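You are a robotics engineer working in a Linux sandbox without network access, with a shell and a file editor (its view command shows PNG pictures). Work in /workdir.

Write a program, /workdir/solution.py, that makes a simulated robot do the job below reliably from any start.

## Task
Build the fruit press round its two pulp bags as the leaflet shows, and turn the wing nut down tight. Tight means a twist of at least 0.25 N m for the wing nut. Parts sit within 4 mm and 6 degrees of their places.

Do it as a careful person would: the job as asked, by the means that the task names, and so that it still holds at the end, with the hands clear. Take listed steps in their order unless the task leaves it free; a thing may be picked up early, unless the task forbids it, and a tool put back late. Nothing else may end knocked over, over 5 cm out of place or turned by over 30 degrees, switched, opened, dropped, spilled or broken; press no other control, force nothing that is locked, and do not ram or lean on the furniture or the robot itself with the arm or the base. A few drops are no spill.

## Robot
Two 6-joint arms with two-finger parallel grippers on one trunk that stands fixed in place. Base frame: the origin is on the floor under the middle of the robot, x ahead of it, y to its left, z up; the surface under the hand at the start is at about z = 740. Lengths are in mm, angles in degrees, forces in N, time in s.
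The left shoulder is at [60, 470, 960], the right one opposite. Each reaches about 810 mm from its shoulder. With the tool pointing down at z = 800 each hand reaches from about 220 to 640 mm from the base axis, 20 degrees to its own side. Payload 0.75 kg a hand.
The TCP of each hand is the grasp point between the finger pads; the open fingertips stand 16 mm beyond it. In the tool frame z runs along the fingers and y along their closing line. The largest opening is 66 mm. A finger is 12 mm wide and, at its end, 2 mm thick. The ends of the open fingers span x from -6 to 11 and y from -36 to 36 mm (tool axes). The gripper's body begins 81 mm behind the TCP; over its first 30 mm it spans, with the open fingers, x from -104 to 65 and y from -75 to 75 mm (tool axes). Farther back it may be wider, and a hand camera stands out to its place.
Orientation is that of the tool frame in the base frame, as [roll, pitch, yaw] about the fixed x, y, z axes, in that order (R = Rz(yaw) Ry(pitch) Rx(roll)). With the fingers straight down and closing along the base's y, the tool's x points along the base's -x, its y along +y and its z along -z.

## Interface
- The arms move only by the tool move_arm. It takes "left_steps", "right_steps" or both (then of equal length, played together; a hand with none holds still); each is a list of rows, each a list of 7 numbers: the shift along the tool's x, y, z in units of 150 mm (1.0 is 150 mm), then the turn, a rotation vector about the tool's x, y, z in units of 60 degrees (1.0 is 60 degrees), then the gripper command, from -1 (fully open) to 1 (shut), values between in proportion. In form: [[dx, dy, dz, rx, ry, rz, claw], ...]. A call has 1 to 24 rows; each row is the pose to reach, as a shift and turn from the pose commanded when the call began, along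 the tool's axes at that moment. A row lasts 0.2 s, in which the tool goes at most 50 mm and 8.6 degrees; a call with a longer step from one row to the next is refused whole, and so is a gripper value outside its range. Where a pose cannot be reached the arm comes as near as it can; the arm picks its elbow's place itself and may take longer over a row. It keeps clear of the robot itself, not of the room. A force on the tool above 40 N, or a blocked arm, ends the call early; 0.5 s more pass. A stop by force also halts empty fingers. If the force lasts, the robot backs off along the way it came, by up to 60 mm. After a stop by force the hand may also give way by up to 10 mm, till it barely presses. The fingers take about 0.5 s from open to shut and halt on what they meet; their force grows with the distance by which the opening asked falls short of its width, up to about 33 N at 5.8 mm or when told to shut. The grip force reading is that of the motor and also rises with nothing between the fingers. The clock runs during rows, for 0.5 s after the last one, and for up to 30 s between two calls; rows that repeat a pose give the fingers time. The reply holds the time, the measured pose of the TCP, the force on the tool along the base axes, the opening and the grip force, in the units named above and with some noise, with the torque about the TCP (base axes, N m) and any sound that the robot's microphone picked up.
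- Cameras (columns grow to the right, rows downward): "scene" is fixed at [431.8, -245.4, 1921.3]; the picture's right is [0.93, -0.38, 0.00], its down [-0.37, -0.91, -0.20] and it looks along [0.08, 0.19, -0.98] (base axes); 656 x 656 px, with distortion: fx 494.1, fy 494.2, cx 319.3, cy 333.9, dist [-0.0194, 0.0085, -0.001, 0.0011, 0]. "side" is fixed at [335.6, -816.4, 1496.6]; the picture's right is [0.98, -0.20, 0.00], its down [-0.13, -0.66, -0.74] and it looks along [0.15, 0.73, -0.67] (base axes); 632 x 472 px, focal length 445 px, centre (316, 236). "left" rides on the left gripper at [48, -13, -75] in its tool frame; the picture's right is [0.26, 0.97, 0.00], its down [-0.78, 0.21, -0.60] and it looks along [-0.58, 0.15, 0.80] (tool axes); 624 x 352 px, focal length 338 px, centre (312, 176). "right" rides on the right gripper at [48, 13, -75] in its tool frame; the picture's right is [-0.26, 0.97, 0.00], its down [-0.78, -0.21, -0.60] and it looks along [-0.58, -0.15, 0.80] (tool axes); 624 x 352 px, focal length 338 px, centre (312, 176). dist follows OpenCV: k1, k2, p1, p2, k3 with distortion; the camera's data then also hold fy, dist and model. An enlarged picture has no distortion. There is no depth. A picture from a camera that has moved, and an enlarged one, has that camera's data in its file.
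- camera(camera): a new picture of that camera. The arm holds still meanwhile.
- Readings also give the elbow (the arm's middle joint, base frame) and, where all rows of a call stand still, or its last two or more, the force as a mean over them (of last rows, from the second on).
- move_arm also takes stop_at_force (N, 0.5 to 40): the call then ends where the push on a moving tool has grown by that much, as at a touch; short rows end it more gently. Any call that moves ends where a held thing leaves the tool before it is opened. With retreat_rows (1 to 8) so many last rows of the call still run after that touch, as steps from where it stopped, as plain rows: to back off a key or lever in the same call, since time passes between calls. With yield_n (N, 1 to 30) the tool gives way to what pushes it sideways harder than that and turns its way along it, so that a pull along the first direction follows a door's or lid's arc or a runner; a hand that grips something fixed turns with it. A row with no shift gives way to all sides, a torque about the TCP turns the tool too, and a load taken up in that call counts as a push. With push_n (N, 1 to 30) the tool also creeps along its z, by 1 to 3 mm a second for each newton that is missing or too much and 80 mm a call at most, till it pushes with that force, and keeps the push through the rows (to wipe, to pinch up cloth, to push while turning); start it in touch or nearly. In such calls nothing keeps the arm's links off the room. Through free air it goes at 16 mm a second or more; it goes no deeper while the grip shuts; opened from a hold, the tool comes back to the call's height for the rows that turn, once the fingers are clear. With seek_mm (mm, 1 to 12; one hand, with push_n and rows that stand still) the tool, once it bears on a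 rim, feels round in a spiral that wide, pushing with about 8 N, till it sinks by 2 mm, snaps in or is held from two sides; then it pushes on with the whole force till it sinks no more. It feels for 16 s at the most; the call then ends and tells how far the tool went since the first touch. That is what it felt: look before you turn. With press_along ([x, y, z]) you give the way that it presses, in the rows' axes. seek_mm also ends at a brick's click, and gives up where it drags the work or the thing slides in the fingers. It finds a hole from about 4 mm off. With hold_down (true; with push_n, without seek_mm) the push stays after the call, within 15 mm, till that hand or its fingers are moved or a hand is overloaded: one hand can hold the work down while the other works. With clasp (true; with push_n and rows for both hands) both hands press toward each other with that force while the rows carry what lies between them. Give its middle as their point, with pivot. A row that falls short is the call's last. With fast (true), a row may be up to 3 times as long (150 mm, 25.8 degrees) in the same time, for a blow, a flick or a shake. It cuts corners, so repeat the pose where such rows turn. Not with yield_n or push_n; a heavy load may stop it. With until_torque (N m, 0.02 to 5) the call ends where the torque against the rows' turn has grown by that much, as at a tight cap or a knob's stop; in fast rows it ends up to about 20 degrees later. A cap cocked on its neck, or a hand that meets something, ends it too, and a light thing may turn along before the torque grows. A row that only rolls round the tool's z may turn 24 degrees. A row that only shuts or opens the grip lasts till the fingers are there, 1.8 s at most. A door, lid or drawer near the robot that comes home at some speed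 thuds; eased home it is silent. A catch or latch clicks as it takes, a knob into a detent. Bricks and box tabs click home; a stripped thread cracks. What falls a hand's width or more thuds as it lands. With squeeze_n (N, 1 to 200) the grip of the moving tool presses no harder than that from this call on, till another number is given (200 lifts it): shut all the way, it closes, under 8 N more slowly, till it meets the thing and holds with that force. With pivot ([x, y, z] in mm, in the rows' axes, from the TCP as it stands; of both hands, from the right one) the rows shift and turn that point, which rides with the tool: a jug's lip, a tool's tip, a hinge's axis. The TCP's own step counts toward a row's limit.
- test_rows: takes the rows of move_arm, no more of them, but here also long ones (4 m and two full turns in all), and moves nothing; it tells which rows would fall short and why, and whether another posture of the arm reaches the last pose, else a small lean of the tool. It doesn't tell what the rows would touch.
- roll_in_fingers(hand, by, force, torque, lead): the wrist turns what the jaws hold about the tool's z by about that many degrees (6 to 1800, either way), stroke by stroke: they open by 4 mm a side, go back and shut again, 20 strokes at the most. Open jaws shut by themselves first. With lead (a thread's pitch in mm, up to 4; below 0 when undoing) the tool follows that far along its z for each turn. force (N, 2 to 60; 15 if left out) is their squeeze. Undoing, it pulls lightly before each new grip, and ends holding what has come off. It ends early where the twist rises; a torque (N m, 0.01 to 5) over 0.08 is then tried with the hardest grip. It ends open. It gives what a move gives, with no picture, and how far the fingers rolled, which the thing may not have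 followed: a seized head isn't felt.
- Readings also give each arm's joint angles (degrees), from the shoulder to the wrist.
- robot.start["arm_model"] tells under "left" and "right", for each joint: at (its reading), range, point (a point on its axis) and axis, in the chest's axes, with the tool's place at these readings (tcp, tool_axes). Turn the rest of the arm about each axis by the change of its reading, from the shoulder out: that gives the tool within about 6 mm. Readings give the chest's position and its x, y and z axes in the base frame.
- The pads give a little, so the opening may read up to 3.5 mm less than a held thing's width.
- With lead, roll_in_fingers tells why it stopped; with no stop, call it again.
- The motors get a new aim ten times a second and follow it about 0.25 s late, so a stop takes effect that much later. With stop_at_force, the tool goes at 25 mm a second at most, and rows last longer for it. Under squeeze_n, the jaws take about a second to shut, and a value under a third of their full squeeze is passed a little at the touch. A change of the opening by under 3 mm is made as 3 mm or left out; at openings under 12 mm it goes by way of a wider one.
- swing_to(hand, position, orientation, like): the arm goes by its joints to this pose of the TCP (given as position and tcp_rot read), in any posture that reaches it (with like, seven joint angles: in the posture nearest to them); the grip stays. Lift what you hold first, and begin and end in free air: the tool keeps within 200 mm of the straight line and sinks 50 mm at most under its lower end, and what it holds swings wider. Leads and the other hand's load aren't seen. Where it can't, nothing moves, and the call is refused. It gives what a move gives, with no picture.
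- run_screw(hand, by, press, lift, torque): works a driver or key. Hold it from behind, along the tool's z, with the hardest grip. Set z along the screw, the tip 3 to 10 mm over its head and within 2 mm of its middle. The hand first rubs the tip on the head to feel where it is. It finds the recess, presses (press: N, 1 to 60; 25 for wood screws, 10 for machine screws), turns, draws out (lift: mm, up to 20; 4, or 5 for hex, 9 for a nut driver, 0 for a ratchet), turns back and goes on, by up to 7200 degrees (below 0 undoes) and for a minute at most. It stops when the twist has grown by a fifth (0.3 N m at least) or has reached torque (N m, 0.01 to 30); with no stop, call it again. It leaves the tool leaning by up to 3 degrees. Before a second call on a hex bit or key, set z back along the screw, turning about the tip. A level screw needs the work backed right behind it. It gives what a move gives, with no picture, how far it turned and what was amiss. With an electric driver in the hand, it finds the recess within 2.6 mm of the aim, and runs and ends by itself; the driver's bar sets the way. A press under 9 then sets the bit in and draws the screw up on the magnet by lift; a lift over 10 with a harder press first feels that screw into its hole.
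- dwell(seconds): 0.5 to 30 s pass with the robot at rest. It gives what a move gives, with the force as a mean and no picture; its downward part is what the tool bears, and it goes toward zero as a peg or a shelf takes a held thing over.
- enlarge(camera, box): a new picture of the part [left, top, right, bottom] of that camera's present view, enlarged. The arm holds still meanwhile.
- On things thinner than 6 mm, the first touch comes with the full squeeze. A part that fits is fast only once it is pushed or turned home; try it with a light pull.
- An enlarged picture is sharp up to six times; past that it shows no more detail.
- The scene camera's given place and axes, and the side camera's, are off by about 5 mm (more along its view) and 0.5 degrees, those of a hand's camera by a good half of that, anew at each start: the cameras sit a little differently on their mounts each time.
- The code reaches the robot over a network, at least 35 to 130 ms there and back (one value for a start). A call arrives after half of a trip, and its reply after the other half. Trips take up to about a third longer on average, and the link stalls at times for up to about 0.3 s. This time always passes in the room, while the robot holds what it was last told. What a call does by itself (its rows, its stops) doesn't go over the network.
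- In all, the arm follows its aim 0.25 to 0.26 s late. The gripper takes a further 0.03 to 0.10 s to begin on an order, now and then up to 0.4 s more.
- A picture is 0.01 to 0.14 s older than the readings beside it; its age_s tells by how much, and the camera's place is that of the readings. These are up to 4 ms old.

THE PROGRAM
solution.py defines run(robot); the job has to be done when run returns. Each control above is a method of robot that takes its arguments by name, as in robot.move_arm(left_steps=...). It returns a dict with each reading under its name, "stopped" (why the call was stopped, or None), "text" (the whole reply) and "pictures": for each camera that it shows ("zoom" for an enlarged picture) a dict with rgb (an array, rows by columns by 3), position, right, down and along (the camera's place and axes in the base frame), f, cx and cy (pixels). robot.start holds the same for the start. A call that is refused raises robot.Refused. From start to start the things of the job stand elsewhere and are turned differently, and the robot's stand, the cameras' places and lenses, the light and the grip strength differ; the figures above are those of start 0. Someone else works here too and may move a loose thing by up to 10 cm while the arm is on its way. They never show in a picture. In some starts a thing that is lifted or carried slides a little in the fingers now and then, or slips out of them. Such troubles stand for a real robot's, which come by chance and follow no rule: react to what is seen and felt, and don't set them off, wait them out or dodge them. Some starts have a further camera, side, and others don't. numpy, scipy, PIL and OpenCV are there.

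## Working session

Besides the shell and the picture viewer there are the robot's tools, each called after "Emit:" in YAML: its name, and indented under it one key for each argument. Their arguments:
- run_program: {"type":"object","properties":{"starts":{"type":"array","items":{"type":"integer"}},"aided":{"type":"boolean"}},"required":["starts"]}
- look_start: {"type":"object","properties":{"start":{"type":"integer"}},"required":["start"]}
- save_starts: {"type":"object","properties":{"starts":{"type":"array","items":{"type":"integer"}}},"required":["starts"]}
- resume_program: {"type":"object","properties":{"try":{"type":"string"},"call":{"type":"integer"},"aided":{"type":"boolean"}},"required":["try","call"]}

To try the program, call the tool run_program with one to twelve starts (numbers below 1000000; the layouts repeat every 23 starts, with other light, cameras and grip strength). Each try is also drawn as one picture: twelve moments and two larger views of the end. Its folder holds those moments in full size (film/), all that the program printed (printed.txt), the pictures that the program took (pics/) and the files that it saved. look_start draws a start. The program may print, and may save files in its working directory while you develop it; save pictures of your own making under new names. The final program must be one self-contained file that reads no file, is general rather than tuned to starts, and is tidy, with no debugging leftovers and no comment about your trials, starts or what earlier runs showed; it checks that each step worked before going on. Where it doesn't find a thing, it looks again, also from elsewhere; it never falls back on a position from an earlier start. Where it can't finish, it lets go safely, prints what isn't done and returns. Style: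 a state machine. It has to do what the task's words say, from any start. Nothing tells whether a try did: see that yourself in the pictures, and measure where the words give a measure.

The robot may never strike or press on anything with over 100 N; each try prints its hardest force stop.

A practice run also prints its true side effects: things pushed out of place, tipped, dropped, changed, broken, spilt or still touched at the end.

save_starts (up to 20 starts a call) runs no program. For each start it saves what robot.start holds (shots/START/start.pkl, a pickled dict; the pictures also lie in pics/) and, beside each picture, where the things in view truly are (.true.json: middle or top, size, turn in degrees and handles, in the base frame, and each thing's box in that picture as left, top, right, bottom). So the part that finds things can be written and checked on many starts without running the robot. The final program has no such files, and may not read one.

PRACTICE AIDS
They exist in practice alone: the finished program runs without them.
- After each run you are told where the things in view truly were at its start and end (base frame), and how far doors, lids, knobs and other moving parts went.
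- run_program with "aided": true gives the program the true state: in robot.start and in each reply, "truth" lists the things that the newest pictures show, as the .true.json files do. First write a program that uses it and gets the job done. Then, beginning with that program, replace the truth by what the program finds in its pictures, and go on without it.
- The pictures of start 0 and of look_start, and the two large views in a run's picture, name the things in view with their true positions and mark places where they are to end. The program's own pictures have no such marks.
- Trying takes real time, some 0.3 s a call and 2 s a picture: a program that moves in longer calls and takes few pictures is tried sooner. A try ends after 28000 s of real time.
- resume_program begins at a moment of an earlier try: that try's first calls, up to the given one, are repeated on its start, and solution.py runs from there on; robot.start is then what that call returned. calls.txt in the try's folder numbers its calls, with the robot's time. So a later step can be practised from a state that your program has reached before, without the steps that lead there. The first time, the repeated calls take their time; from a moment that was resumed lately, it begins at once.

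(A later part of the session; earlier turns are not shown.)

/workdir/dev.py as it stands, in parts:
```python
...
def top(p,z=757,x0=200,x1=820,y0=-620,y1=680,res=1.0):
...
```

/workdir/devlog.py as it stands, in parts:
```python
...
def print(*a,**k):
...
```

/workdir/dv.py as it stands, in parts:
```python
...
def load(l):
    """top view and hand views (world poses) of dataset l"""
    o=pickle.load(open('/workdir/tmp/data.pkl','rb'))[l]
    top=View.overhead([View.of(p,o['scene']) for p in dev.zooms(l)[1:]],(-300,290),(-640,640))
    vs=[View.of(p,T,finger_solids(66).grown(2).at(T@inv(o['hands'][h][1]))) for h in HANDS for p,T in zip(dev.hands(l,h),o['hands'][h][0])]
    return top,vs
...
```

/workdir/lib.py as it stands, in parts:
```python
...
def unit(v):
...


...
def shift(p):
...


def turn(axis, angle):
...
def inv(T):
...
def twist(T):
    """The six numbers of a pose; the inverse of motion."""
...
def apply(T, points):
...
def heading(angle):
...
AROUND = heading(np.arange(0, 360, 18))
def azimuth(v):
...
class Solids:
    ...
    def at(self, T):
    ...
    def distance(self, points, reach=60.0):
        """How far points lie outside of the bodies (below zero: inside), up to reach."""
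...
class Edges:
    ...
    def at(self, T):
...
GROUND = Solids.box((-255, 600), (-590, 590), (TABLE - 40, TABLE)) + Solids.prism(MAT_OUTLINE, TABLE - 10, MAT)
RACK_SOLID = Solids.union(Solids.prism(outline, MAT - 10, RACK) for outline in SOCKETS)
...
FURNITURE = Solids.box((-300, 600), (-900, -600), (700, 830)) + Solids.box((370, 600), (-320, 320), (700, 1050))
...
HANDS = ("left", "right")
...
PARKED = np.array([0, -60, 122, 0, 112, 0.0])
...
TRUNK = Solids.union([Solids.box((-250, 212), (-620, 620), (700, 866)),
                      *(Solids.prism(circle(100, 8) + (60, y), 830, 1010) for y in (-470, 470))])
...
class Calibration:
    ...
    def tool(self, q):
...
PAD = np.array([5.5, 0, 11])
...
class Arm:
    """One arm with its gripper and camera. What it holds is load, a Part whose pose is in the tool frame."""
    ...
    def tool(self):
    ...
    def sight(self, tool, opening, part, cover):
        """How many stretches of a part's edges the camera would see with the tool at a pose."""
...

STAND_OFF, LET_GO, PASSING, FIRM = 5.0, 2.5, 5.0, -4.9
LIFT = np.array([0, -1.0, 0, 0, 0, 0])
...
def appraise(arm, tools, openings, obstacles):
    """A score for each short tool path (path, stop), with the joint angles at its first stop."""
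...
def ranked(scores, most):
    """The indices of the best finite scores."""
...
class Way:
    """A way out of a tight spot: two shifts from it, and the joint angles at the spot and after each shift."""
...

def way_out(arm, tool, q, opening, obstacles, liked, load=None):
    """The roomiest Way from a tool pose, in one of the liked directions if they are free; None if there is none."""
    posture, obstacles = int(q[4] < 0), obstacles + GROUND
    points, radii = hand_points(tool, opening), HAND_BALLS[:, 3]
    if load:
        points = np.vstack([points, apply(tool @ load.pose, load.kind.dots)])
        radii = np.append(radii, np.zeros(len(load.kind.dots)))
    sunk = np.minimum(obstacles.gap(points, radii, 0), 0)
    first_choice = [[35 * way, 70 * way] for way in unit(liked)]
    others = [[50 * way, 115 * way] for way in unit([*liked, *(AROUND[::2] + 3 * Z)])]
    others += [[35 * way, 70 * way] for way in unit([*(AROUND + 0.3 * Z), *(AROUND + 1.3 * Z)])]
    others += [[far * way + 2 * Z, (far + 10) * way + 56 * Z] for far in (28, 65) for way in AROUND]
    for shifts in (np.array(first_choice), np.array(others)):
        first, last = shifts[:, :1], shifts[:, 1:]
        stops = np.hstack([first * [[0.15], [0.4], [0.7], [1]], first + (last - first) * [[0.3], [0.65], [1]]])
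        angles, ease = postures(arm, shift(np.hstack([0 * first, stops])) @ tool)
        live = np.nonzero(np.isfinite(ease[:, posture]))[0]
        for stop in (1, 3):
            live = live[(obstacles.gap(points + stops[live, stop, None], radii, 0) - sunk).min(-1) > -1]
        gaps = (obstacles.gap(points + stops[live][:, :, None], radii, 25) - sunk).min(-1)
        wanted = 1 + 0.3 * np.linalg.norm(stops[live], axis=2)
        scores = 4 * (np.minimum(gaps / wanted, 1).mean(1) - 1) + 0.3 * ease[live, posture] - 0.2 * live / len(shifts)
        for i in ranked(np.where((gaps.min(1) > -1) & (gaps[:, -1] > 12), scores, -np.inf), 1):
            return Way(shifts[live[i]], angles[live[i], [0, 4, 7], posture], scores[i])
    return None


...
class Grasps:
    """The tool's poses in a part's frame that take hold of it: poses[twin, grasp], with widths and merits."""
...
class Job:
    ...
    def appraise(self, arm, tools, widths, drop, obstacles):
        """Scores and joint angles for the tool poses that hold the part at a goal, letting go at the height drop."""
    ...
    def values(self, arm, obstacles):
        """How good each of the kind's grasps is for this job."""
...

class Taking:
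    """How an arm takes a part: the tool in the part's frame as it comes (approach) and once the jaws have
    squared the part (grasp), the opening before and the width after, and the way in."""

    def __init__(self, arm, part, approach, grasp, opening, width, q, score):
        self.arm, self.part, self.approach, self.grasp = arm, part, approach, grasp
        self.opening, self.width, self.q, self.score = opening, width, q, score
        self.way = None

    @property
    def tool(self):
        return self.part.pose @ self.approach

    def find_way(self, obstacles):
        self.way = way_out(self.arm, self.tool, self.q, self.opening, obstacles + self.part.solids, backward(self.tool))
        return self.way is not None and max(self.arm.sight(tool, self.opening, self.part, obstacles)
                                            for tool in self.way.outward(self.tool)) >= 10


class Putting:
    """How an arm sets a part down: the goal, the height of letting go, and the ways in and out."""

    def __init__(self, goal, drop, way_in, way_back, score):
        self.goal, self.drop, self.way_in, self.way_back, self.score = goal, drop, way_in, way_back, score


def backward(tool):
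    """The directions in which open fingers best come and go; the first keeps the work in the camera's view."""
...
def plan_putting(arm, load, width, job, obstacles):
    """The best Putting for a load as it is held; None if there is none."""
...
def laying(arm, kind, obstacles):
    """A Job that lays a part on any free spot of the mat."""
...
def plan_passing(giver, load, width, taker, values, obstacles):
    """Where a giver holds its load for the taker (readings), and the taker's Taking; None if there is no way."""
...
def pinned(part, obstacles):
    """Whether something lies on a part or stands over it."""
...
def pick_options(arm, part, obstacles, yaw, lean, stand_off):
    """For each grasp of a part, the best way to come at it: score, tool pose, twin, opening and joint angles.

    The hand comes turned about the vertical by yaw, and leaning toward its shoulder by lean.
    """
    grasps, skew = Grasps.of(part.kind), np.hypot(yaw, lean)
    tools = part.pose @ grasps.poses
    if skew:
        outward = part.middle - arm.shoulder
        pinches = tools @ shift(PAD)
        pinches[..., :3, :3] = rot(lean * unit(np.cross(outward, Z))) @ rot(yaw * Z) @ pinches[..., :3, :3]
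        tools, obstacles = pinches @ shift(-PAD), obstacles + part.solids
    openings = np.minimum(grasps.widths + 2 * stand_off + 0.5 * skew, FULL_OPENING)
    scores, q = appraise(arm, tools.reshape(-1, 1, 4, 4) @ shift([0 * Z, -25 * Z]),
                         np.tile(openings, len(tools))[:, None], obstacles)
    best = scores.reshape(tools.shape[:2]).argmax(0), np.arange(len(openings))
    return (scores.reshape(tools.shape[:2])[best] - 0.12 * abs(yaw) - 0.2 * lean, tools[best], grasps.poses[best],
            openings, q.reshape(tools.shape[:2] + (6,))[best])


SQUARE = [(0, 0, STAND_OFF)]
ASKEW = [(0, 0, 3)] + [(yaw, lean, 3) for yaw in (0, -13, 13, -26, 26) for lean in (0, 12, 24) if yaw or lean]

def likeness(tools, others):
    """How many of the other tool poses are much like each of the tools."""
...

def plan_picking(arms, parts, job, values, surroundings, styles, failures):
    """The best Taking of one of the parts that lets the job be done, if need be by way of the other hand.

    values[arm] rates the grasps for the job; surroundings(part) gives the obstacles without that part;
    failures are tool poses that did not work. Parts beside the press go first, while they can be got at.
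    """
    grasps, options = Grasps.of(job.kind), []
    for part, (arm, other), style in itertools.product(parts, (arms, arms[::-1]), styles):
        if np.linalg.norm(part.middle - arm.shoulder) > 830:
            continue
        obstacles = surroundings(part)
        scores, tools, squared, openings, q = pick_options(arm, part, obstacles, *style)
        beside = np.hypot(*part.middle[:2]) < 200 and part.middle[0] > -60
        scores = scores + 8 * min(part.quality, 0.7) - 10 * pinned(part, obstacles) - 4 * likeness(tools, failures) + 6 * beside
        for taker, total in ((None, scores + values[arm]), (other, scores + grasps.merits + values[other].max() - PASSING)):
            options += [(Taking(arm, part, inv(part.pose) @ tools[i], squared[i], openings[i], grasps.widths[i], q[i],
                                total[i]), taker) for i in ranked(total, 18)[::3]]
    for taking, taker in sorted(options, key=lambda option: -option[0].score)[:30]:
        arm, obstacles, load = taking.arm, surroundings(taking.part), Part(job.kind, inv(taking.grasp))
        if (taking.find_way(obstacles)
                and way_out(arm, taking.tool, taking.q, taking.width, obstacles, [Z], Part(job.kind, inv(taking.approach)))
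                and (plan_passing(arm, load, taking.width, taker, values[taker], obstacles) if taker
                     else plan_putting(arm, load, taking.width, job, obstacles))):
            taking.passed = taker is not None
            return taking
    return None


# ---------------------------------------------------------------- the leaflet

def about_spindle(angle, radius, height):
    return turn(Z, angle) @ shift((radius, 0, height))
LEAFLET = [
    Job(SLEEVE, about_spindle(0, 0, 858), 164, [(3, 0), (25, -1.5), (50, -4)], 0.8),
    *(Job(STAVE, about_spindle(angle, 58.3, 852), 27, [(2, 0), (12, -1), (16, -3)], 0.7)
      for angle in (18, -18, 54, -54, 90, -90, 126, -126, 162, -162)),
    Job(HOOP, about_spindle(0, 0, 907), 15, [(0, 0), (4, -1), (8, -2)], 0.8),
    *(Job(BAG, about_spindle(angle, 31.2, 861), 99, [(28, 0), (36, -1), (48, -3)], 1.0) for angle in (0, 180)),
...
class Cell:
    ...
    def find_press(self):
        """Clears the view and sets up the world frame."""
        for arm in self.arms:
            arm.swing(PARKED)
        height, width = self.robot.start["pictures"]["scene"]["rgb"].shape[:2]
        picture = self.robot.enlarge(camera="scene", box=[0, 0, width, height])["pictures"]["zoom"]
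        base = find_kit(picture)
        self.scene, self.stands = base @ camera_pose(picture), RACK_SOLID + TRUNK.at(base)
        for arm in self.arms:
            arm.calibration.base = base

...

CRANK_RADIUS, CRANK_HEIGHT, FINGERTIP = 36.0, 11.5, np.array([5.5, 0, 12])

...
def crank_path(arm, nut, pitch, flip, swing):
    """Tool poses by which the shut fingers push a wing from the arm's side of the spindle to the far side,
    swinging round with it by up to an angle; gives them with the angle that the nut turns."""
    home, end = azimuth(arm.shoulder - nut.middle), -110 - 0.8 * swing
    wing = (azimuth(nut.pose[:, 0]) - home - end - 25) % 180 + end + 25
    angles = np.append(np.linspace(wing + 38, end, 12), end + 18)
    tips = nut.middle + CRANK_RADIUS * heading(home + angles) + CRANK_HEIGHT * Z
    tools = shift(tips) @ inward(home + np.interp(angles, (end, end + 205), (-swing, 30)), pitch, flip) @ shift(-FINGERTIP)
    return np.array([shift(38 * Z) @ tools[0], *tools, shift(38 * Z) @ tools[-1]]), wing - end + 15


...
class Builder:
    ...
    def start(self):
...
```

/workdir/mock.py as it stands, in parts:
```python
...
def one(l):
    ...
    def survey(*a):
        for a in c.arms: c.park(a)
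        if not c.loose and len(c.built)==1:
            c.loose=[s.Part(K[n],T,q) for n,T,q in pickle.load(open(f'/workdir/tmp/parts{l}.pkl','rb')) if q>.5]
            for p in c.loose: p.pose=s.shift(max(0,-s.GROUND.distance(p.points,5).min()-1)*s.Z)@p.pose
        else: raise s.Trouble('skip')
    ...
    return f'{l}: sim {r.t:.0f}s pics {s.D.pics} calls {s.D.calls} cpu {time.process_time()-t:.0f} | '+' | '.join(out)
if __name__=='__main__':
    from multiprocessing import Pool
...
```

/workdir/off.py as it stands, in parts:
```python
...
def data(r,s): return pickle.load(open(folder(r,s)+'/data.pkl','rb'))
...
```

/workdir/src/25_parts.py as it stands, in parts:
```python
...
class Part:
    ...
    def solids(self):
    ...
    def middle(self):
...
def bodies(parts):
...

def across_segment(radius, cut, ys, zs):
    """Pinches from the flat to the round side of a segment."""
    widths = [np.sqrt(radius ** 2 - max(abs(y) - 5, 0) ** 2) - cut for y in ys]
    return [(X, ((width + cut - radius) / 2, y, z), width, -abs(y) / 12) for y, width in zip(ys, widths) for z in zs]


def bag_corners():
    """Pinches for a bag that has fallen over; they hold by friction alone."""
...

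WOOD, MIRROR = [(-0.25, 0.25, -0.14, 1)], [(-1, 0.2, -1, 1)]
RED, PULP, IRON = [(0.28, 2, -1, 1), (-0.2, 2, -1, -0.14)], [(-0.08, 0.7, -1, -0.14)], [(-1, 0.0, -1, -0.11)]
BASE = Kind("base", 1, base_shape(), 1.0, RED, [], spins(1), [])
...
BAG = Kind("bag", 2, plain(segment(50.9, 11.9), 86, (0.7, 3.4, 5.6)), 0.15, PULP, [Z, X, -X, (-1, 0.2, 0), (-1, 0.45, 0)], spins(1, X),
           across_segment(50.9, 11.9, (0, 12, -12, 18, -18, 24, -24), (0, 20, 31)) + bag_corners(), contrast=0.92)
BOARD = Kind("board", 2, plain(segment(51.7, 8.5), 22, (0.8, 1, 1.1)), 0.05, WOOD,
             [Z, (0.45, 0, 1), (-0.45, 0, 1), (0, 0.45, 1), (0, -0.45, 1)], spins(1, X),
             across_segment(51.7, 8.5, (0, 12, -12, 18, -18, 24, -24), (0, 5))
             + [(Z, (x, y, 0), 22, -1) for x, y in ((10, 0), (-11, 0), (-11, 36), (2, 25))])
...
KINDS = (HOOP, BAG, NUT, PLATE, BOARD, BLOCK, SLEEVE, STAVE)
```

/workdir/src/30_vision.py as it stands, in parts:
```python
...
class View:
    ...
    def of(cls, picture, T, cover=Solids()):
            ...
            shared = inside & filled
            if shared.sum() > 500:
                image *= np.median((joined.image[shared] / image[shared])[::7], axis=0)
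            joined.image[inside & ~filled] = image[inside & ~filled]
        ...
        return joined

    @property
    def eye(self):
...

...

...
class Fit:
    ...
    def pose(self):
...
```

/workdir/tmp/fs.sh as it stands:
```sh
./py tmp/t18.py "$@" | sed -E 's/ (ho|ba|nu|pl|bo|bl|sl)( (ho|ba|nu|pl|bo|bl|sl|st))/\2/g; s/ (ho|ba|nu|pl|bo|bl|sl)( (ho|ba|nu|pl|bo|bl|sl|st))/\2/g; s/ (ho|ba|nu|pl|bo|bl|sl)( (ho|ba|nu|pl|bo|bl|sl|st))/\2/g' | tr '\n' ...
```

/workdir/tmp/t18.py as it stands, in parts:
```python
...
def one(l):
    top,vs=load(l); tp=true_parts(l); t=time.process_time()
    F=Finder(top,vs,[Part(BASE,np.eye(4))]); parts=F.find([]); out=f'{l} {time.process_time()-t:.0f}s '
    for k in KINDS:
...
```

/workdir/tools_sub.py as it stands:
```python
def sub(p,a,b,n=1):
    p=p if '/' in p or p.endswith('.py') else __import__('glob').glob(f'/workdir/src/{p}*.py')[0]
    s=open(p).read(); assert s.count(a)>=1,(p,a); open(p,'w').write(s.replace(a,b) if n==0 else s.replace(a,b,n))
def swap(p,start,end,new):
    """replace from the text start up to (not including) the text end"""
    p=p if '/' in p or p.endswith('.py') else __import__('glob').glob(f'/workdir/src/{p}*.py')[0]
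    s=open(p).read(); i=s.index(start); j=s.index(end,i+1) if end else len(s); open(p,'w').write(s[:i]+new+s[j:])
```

```bash
cd /workdir
cat > tmp/e6.py <<'E'
from tools_sub import *
swap('25','def across_segment(','WOOD, MIRROR','''def across_segment(radius, cut, zs):
    """Pinches from the flat to the round side of a segment; off its middle they squeeze it out."""
    ys = (0, 10, -10, 15, -15, 19, -19)
    widths = [np.sqrt(radius ** 2 - max(abs(y) - 5, 0) ** 2) - cut for y in ys]
    return [(X, ((width + cut - radius) / 2, y, z), width, -(y / 11) ** 2) for y, width in zip(ys, widths) for z in zs]


def scoops():
    """Pinches for a bag that has fallen over: one finger works its way under an end, the other bears on top."""
    pinches = []
    for apart, askew, aside in itertools.product((24, 31), (0, 20, -20, 40, -40), (0, 10, -10, 20, -20)):
        back, y, _ = apart * heading(askew)
        ends = [((13 - aside ** 2 / 200, aside, 43), (-19.5, aside + y, 43 - back))]
        ends += [((-13.5, aside - y, 43), (19.5 - aside ** 2 / 100, aside, 43 - back))] * (abs(aside) < 15)
        pinches += [(unit(b - a), (a + b) / 2, np.linalg.norm(b - a) + 2, -5 - (askew / 25) ** 2 - (aside / 14) ** 2)
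                    for a, b in np.array(ends)]
    return pinches


''')
sub('25','across_segment(50.9, 11.9, (0, 12, -12, 18, -18, 24, -24), (0, 20, 31)) + bag_corners()','across_segment(50.9, 11.9, (0, 20, 31)) + scoops()')
sub('25','across_segment(51.7, 8.5, (0, 12, -12, 18, -18, 24, -24), (0, 5))','across_segment(51.7, 8.5, (0, 4))')
sub('60','RACK_SOLID + TRUNK.at(base)','RACK_SOLID + FURNITURE + TRUNK.at(base)')
sub('50','STAND_OFF, LET_GO, PASSING, FIRM = 5.0, 2.5, 5.0, -4.9','STAND_OFF, LET_GO = 5.0, 2.5\n# What it costs to pass a part to the other hand or to lay it down, and the least merit of a firm grasp.\nPASSING, LAYING, FIRM = 5.0, 11.0, -4.9')
swap('50','def plan_picking(',None,'''def plan_picking(arms, parts, job, values, surroundings, styles, failures):
    """The best Taking of one of the parts that lets the job be done, if need be by way of the other hand
    or by laying the part down more handily.

    values[arm] rates the grasps for the job; surroundings(part) gives the obstacles without that part;
    failures are tool poses that did not work. Parts beside the press go first, while they can be got at.
    """
    grasps, options = Grasps.of(job.kind), []
    firm, best = np.where(grasps.merits > FIRM, 0, -np.inf), max(value.max() for value in values.values())
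    for part, (arm, other), style in itertools.product(parts, (arms, arms[::-1]), styles):
        if np.linalg.norm(part.middle - arm.shoulder) > 830:
            continue
        obstacles = surroundings(part)
        scores, tools, squared, openings, q = pick_options(arm, part, obstacles, *style)
        beside = np.hypot(*part.middle[:2]) < 200 and part.middle[0] > -60
        scores = scores + 12 * min(part.quality, 0.62) - 10 * pinned(part, obstacles) - 7 * likeness(tools, failures) + 6 * beside
        for taker, total in ((None, scores + values[arm]),
                             (other, scores + grasps.merits + firm + values[other].max() - PASSING),
                             (arm, scores + grasps.merits + best - LAYING)):
            options += [Taking(arm, part, inv(part.pose) @ tools[i], squared[i], openings[i], grasps.widths[i], q[i],
                               total[i], taker) for i in ranked(total, 18)[::3]]
    for taking in sorted(options, key=lambda taking: -taking.score)[:40]:
        arm, taker, obstacles = taking.arm, taking.taker, surroundings(taking.part)
        load = Part(job.kind, inv(taking.grasp))
        if (taking.find_way(obstacles)
                and way_out(arm, taking.tool, taking.q, taking.width, obstacles, [Z], Part(job.kind, inv(taking.approach)))
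                and (plan_passing(arm, load, taking.width, taker, values[taker], obstacles) if taker not in (None, arm)
                     else plan_putting(arm, load, taking.width, laying(arm, job.kind, obstacles) if taker else job, obstacles))):
            return taking
    return None
''')
swap('50','class Taking:','    @property','''class Taking:
    """How an arm takes a part: the tool in the part's frame as it comes (approach) and once the jaws have
    squared the part (grasp), the opening before and the width after, and the way in. taker is the arm
    that is to take the part anew before it goes into the press, if any."""

    def __init__(self, arm, part, approach, grasp, opening, width, q, score, taker=None):
        self.arm, self.part, self.approach, self.grasp = arm, part, approach, grasp
        self.opening, self.width, self.q, self.score, self.taker = opening, width, q, score, taker
        self.way = None

''')
swap('50','    def find_way(','class Putting','''    def find_way(self, obstacles):
        """Plans a way in on which the hand's camera has the part in view."""
        def in_view(shifts):
            return min(self.arm.sight(tool, self.opening, self.part, obstacles) for tool in shift(shifts) @ self.tool) >= 10

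        self.way = way_out(self.arm, self.tool, self.q, self.opening, obstacles + self.part.solids, backward(self.tool),
                           fit=in_view)
        return self.way is not None


''')
sub('50','''obstacles, liked, load=None):
    """The roomiest Way from a tool pose, in one of the liked directions if they are free; None if there is none."""''','''obstacles, liked, load=None, fit=lambda shifts: True):
    """The roomiest Way from a tool pose whose shifts are fit, in one of the liked directions if they are free;
    None if there is none."""''')
sub('50','''-np.inf), 1):
            return Way(''','''-np.inf), 10):
            if fit(shifts[live[i]]):
                return Way(''')
E
PYTHONPATH=. python tmp/e6.py; cat > tmp/p1.py <<'E'
from dv import *
import sys
K={k.name:k for k in KINDS}
class R: pass
def setup(l):
    o=pickle.load(open('/workdir/tmp/data.pkl','rb'))[l]; r=R(); r.start=dev.start(l)
    arms=[Arm(r,h) for h in HANDS]
    for a in arms: c=o['hands'][a.hand][2]; a.calibration.base=c.base; a.calibration.values=c.values; a.q=PARKED.copy()
    loose=[Part(K[n],T,q) for n,T,q in pickle.load(open(f'/workdir/tmp/parts{l}.pkl','rb')) if q>.51]
    for p in loose: p.pose=shift(max(0,-GROUND.distance(p.points,5).min()-1)*Z)@p.pose
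    return arms,loose,RACK_SOLID+FURNITURE+TRUNK.at(c.base)
def one(l):
    arms,loose,stands=setup(l); built=[Part(BASE,np.eye(4))]; out=f'{l}:'; t=time.process_time(); fails=[]
    for job in LEAFLET:
        parts=[p for p in loose if p.kind is job.kind]
        sur=lambda but:stands+bodies(p for p in loose+built if p is not but)
        V={a:job.values(a,sur(None)) for a in arms}; tk=None
        for tag,st in (('',SQUARE),('~',ASKEW)):
            if parts and not tk: tk=plan_picking(arms,parts,job,V,sur,st,[]); tg=tag
        if tk:
            loose.remove(tk.part); w='' if not tk.taker else 'v' if tk.taker is tk.arm else '>'
            if tg or tk.score<6 or w=='v': out+=f' {job.kind.name[:2]}{tg}{w}{tk.score:.0f}'
        elif parts:
            p=parts[0]; fails.append((l,len(built),[(x.kind.name,x.pose) for x in loose],loose.index(p))); loose.remove(p); a=min(arms,key=lambda a:np.linalg.norm(p.middle-a.shoulder)); d=p.middle-a.shoulder
            out+=f' FAIL-{job.kind.name}{p.middle.round().astype(int).tolist()} r{np.hypot(*d[:2]):.0f} up{p.pose[2,:3].round(1).tolist()} az{(azimuth(p.pose[:,2 if abs(p.pose[2,2])<.7 else 1])-azimuth(d)+90)%180-90:.0f}'.replace(', ',',')
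        built.append(Part(job.kind,job.goals[0]))
    pickle.dump(fails,open(f'/workdir/tmp/fails{l}.pkl','wb'))
    return out+f' {time.process_time()-t:.0f}s'
if __name__=='__main__':
    for k in KINDS: t=time.process_time(); print(k.name,Grasps.of(k).poses.shape[:2],round(time.process_time()-t,2),end='; ')
    print()
    from multiprocessing import Pool
    for o in Pool(2).imap(one,list(map(int,sys.argv[1:])) or range(23)): print(o)
E
time ./py tmp/p1.py
```

```text
hoop (24, 126) 0.04; bag (2, 2308) 2.14; nut (2, 405) 0.09; plate (4, 252) 0.07; board (2, 1916) 0.33; block (4, 1077) 0.21; sleeve (36, 28) 0.01; stave (4, 893) 0.23; 
0: st>5 st~>2 16s
1: FAIL-stave[110,144,757] r685 up[1.0,-0.0,0.0] az-84 FAIL-stave[111,296,757] r635 up[1.0,-0.0,-0.0] az-80 bav-7 FAIL-bag[-30,-477,762] r487 up[-1.0,0.2,0.1] az-46 bo~>0 17s
2: st~>2 16s
3: stv6 ba>5 bo>5 15s
4: st~>10 FAIL-stave[-224,131,752] r436 up[0.9,0.5,0.0] az-34 bav-5 FAIL-bag[174,-315,763] r643 up[1.0,-0.0,-0.1] az-3 bo>3 23s
5: FAIL-stave[-45,135,757] r620 up[1.0,-0.0,0.0] az4 bav2 19s
6: 16s
7: st~>11 st~8 FAIL-bag[174,-351,762] r646 up[1.0,0.0,-0.1] az7 22s
8: FAIL-stave[99,-133,758] r698 up[1.0,-0.0,0.0] az-56 bo>5 16s
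9: bav-7 14s
10: ba~v-13 bo>2 16s
11: st2 16s
12: st2 18s
13: bav-5 bo>5 bo>5 14s
14: FAIL-stave[135,348,745] r589 up[1.0,-0.0,-0.0] az-85 bo>5 16s
15: stv6 FAIL-stave[20,131,757] r596 up[1.0,0.0,0.0] az45 FAIL-stave[131,180,752] r663 up[0.9,0.4,-0.0] az-65 19s
16: st2 st~>4 ba~v-11 17s
17: FAIL-stave[-44,140,757] r545 up[1.0,-0.0,0.0] az-29 FAIL-stave[121,226,754] r639 up[0.7,0.7,-0.0] az-65 21s
18: st~13 FAIL-stave[77,101,766] r662 up[1.0,-0.1,-0.1] az19 st~>9 pl~9 24s
19: bav-5 15s
20: 16s
21: bav-5 bav-6 bo>5 14s
22: st~2 FAIL-stave[31,130,757] r552 up[1.0,-0.0,0.0] az34 17s
real	3m32.310s
user	6m40.117s
sys	0m0.518s
```

```bash
cd /workdir && cat > tmp/p4.py <<'E'
import sys; sys.path.insert(0,'/workdir/tmp')
from p1 import *
import lib, collections
def case(l,f):
    arms,_,stands=setup(l); _,nb,loose,i=f; loose=[Part(K[n],T) for n,T in loose]; built=[Part(BASE,np.eye(4))]+[Part(j.kind,j.goals[0]) for j in LEAFLET[:nb-1]]
    return arms,loose,loose[i],LEAFLET[nb-1],(lambda but:stands+bodies(p for p in loose+built if p is not but))
def diag(l):
    out=''
    for f in pickle.load(open(f'/workdir/tmp/fails{l}.pkl','rb')):
        arms,loose,p,job,sur=case(l,f); ob=sur(p); c=collections.Counter()
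        for a in arms:
            if np.linalg.norm(p.middle-a.shoulder)>830: continue
            for st in SQUARE+ASKEW:
                s,tools,sq,op,q=pick_options(a,p,ob,*st); c['opts']+=np.isfinite(s).sum()
                for i in ranked(s,3):
                    t=Taking(a,p,inv(p.pose)@tools[i],sq[i],op[i],Grasps.of(p.kind).widths[i],q[i],0)
                    c['noway' if not way_out(a,t.tool,t.q,t.opening,ob+p.solids,backward(t.tool)) else 'nosight' if not t.find_way(ob) else 'nolift' if not way_out(a,t.tool,t.q,t.width,ob,[Z],Part(p.kind,inv(t.approach))) else 'ok']+=1
        out+=f'{l} {p.kind.name}{p.middle.round()} {dict(c)}\n'.replace('np.int64','')
    return out
if __name__=='__main__':
    from multiprocessing import Pool
    for o in Pool(2).imap(diag,list(map(int,sys.argv[1:])) or range(23)): print(o,end='')
E
./py tmp/p4.py
```

```text
1 stave[110. 144. 757.] {'opts': (0)}
1 stave[111. 296. 757.] {'opts': (0)}
1 bag[ -30. -477.  762.] {'opts': (0)}
4 stave[-224.  131.  752.] {'opts': (0)}
4 bag[ 174. -315.  763.] {'opts': (0)}
5 stave[-45. 135. 757.] {'opts': (326), 'nolift': 42}
7 bag[ 174. -351.  762.] {'opts': (0)}
8 stave[  99. -133.  758.] {'opts': (0)}
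14 stave[135. 348. 745.] {'opts': (0)}
15 stave[ 20. 131. 757.] {'opts': (0)}
15 stave[131. 180. 752.] {'opts': (0)}
17 stave[-44. 140. 757.] {'opts': (319), 'nolift': 36}
17 stave[121. 226. 754.] {'opts': (0)}
18 stave[ 77. 101. 766.] {'opts': (0)}
22 stave[ 31. 130. 757.] {'opts': (0)}
```

```bash
cd /workdir && cat > src/52_nudging.py <<'E'


# ---------------------------------------------------------------- planning to slide a part within reach

FINGERTIP = np.array([5.5, 0, 16])


def handholds(part, count=12):
    """Spots, with their normals, where a fingertip can drag a light part by its top or push a part by its side."""
    spots, normals = apply(part.pose, part.kind.points), part.kind.normals @ part.pose[:3, :3].T
    around = 7 * unit(np.cross(normals[:, None], np.vstack([np.eye(3), -np.eye(3)])))
    height = GROUND.distance(spots)
    good = (((normals[:, 2] > 0.65) & (part.kind.weight < 0.06))
            | ((np.abs(normals[:, 2]) < 0.3) & (height > 11) & (height < 28)))
    good &= part.solids.distance((spots - 3 * normals)[:, None] + around, 1).max(1) < 0
    spots, normals, chosen = spots[good], normals[good], [0][:good.sum()]
    while len(chosen) < min(count, len(spots)):
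        chosen.append(np.linalg.norm(spots[:, None] - spots[chosen], axis=2).min(1).argmax())
    return zip(spots[chosen], normals[chosen])


def slides(part, spot, strokes, steps=8):
    """A part's poses (stroke, step) while a fingertip that sticks to a spot on it makes straight strokes."""
    gyration = 0.72 * ((part.points - part.middle)[:, :2] ** 2).sum(1).max()
    poses = [part.pose + np.zeros((len(strokes), 1, 1))]
    for step in range(steps):
        contact = spot + strokes * step / steps
        lever = (contact - poses[-1][:, :3, 3]) * [1, 1, 0]
        spin = np.cross(lever, strokes / steps)[:, 2] / (gyration + (lever ** 2).sum(1))
        poses.append(shift(contact + strokes / steps) @ turn(Z, np.degrees(spin)) @ shift(-contact) @ poses[-1])
    return np.stack(poses[1:], 1)


class Nudge(Taking):
    """How the shut fingers slide a part: they come to it like in a Taking, bear on it, and make a stroke."""

    def __init__(self, arm, part, tool, q, score, bearing, stroke, outcome):
        super().__init__(arm, part, inv(part.pose) @ tool, None, 0.0, 0.0, q, score)
        self.bearing, self.stroke, self.outcome = bearing, stroke, outcome


def nudge_options(arm, part, obstacles):
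    """The Nudges by which an arm can slide a part without running it or the hand into anything."""
    outward, barrier = azimuth(part.middle - arm.shoulder), obstacles + GROUND
    aims = (turn(Z, outward + np.arange(-100, 101, 20))[:, None, None] @ turn(Y, np.arange(120, 181, 12))[:, None]
            @ turn(Z, np.array([0, 180, 90, -90]))).reshape(-1, 4, 4)
    sunk = np.minimum(barrier.distance(apply(part.pose, part.kind.dots), 0), 0)
    for spot, normal in handholds(part):
        on_top = normal[2] > 0.5
        ways = AROUND if on_top else heading(azimuth(-normal) + np.array([0, 20, -20]))
        ways = ways[~on_top | (ways @ (spot - part.middle) > -20)]
        strokes = np.vstack([length * ways for length in (30, 55, 85, 120)])
        poses = slides(part, spot, strokes)
        free = (barrier.distance(apply(poses, part.kind.dots), 0) - sunk).min((1, 2)) > -1.5
        free &= (poses[:, -1, 0, 3] > -200) & (np.abs(poses[:, -1, 1, 3]) < 520)
        tools = shift(spot + 7 * normal) @ aims @ shift(-FINGERTIP)
        scores = appraise(arm, tools[:, None], 0.0, obstacles + part.solids)[0] + np.abs(aims[:, 2, 0]) - 2 * aims[:, :3, 2] @ normal
        tools = tools[ranked(scores, 24)[::2]]
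        for stroke, outcome in zip(strokes[free], poses[free, -1]):
            scores, q = appraise(arm, shift(np.outer((0, 0.3, 0.65, 1), stroke)) @ tools[:, None], 0.0, obstacles)
            for i in ranked(scores - 0.1 * np.arange(len(tools)), 1):
                yield Nudge(arm, part, tools[i], q[i], scores[i] - np.linalg.norm(stroke) / 40,
                            -24 * Z if on_top else -7 * unit(normal * [1, 1, 0]), stroke, outcome)


def plan_nudging(arms, parts, job, values, surroundings, failures):
    """The Nudge after which one of the parts is best to be taken, or else lies most freely; None if there is none."""
    nudges = [nudge for part in parts for arm in arms if np.linalg.norm(part.middle - arm.shoulder) < 830
              for nudge in nudge_options(arm, part, surroundings(part))]
    distinct = {}
    for nudge in sorted(nudges, key=lambda nudge: nudge.score - 7 * likeness(nudge.tool[None], failures)):
        distinct[tuple((twist(nudge.outcome @ inv(nudge.part.pose) @ shift(nudge.part.middle)) / 14).round())] = nudge
    for nudge in distinct.values():
        moved, obstacles = Part(job.kind, nudge.outcome), surroundings(nudge.part)
        scores = pick_options(nudge.arm, moved, obstacles, *SQUARE[0])[0] + Grasps.of(job.kind).merits
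        room = obstacles.distance(moved.points, 40).mean()
        nudge.score += (np.sort(scores)[-40:].clip(-12).mean() + room / 4 - 10 * pinned(moved, obstacles)
                        - np.linalg.norm(moved.middle - nudge.arm.shoulder) / 100 - 7 * likeness(nudge.tool[None], failures))
    ranking = sorted(distinct.values(), key=lambda nudge: -nudge.score)[:25]
    possible = [nudge for nudge in ranking if nudge.find_way(surroundings(nudge.part))]
    return next((nudge for nudge in possible[:10]
                 if plan_picking(arms, [Part(job.kind, nudge.outcome)], job, values,
                                 lambda _: surroundings(nudge.part), SQUARE, [])), next(iter(possible), None))
E
python - <<'E'
from tools_sub import *
sub('50','for lean in (0, 12, 24) if yaw or lean]','for lean in (0, 12, 24, -12, -24) if yaw or lean]')
sub('50','0.2 * lean, tools','0.2 * abs(lean), tools')
sub('75','CRANK_RADIUS, CRANK_HEIGHT, FINGERTIP = 36.0, 11.5, np.array([5.5, 0, 12])','CRANK_RADIUS, CRANK_HEIGHT = 36.0, 11.5')
sub('75','@ shift(-FINGERTIP)','@ shift(-PAD - Z)')
E
cat > tmp/p5.py <<'E'
import sys; sys.path.insert(0,'/workdir/tmp')
from p4 import *
def go(l):
    out=''
    for f in pickle.load(open(f'/workdir/tmp/fails{l}.pkl','rb')):
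        arms,loose,p,job,sur=case(l,f); V={a:job.values(a,sur(None)) for a in arms}; out+=f'{l} {p.kind.name}{p.middle.round()}'; t=time.process_time()
        for i in range(3):
            tk=plan_picking(arms,[p],job,V,sur,SQUARE,[]) or plan_picking(arms,[p],job,V,sur,ASKEW,[])
            if tk: out+=f' -> take {tk.score:.0f}'; break
            n=plan_nudging(arms,[p],job,V,sur,[])
            if not n: out+=' NONE'; break
            out+=f' | {n.arm.hand[0]} tip{apply(n.tool,FINGERTIP[None])[0].round()} dir{n.tool[:3,2].round(1)} stroke{n.stroke[:2].round()} turn {twist(n.outcome@inv(p.pose))[5]:.0f}'; p.pose=n.outcome
        out+=f' {time.process_time()-t:.0f}s\n'
    return out.replace('  ',' ').replace('. ',' ').replace('.]',']')
if __name__=='__main__':
    from multiprocessing import Pool
    for o in Pool(2).imap(go,list(map(int,sys.argv[1:])) or range(23)): print(o,end='')
E
./py tmp/p5.py
```

```text
1 stave[110 144 757] | l tip[126 192 769] dir[ 0.5 -0.3 -0.8] stroke[29 9] turn -12 | l tip[126 157 769] dir[ 0.5 -0.2 -0.8] stroke[ -9 -29] turn 1 | l tip[108 120 769] dir[ 0.5 -0.3 -0.8] stroke[18 24] turn -2 18s
1 stave[111 296 757] | l tip[117 288 769] dir[ 0.6 0.1 -0.8] stroke[30 0] turn 5 -> take 0 10s
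1 bag[ -30 -477 762] | r tip[ -70 -447 757] dir[ 0.3 -0.5 -0.8] stroke[ 24 -49] turn 15 -> take -7 4s
4 stave[-224 131 752] -> take -1 5s
4 bag[ 174 -315 763] | r tip[ 121 -297 760] dir[ 0.5 0.6 -0.7] stroke[48 27] turn -25 -> take -8 5s
5 stave[-45 135 757] | l tip[-77 153 769] dir[ 0.2 -0.1 -1 ] stroke[-114 -37] turn 31 -> take 12 14s
7 bag[ 174 -351 762] | r tip[ 121 -350 759] dir[ 0.5 0.6 -0.7] stroke[24 18] turn -11 -> take -15 6s
8 stave[ 99 -133 758] | r tip[ 63 -126 770] dir[ 0.6 0.2 -0.8] stroke[-114 -37] turn 20 -> take 19 6s
14 stave[135 348 745] | l tip[141 340 757] dir[ 0.2 -0 -1 ] stroke[ 0 55] turn 8 -> take 11 9s
15 stave[ 20 131 757] | l tip[-33 124 769] dir[-0.1 -0.2 -1 ] stroke[-120  0] turn -6 -> take 13 10s
15 stave[131 180 752] | l tip[135 190 764] dir[ 0.6 -0.1 -0.8] stroke[18 24] turn -3 | l tip[152 240 765] dir[ 0.4 -0.4 -0.8] stroke[ 0 30] turn 1 | l tip[164 272 760] dir[ 0.4 -0.4 -0.8] stroke[-9 29] turn 9 39s
17 stave[-44 140 757] | l tip[-40 113 769] dir[ 0.4 -0.1 -0.9] stroke[-114 -37] turn -44 -> take 12 14s
17 stave[121 226 754] | l tip[129 277 763] dir[ 0.4 -0 -0.9] stroke[ 37 114] turn -10 -> take 13 14s
18 stave[ 77 101 766] | l tip[ 67 100 778] dir[ 0.5 -0.3 -0.8] stroke[81 26] turn -7 -> take 10 8s
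22 stave[ 31 130 757] | l tip[ 41 133 769] dir[-0.1 -0.2 -1 ] stroke[-120  0] turn 9 -> take 13 11s
```

```bash
cd /workdir && grep -h STOPPED runs/018_start*/log.txt | sed -E 's/^[0-9]+s c[0-9]+ u[0-9]+ //; s/\[\[.*//; s/[0-9]+/N/g' | sort | uniq -c | cut -c1-420; grep -n -B1 -A10 "swing_to" tmp/src_v2/45_arm.py | head -30; W=150 ./lg 18 10 | grep -B3 "did not get" | cut -c1-150 | tail -8
```

```text
      1 STOPPED move_arm stopped in row N (left hand): the arm was blocked; the commanded pose is now the measured one 
      1 STOPPED move_arm stopped in row N (left hand): the held thing left the tool; the commanded pose is now the measured one 
      7 STOPPED move_arm stopped in row N (right hand): the force on the tool passed its limit at N N (the readings are from after the stop); the commanded pose is now the measured one 
      4 STOPPED move_arm stopped in row N (right hand): the held thing left the tool; the commanded pose is now the measured one 
125-        T = forward(self.hand, aim)
126:        self.call(self.robot.swing_to, hand=self.hand, position=T[:3, 3].tolist(), orientation=roll_pitch_yaw(T),
127-                  like=np.insert(aim, 2, 0).tolist())
128-        self.aim = T
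129-
130-    def play(self, aims, **options):
131-        for first in range(0, len(aims), 24):
132-            steps = twist(inv(self.aim) @ aims[first:first + 24]) / [150, 150, 150, 60, 60, 60]
133-            rows = np.c_[steps, np.full(len(steps), self.claw)].tolist()
134-            self.call(self.robot.move_arm, **{f"{self.hand}_steps": rows}, **options)
135-            self.aim = aims[first:first + 24][-1]
136-
68s c58 PICK bag take bag[32 -494 759] right w20 pad[-11 38 -25] dir[0.89,-0.06,-0.45] q[-12 37 135 -10 -56 88] way[-39 -54 20] score 2.9 skew 0
80s c59 jaws r 30 -> 30.0 force 0.1
84s c60 PRINT PICK: the right arm did not get where it was sent
--
323s c244 CHOOSE bag 
323s c244 PICK bag take bag[33 -495 758] right w22 pad[-13 38 1] dir[0.72,-0.44,-0.53] q[9 35 129 -132 46 -123] way[-40 50 29] score -0.5 skew 0
335s c245 jaws r 32 -> 33.0 force 0.0
342s c247 PRINT PICK: the right arm did not get where it was sent
```

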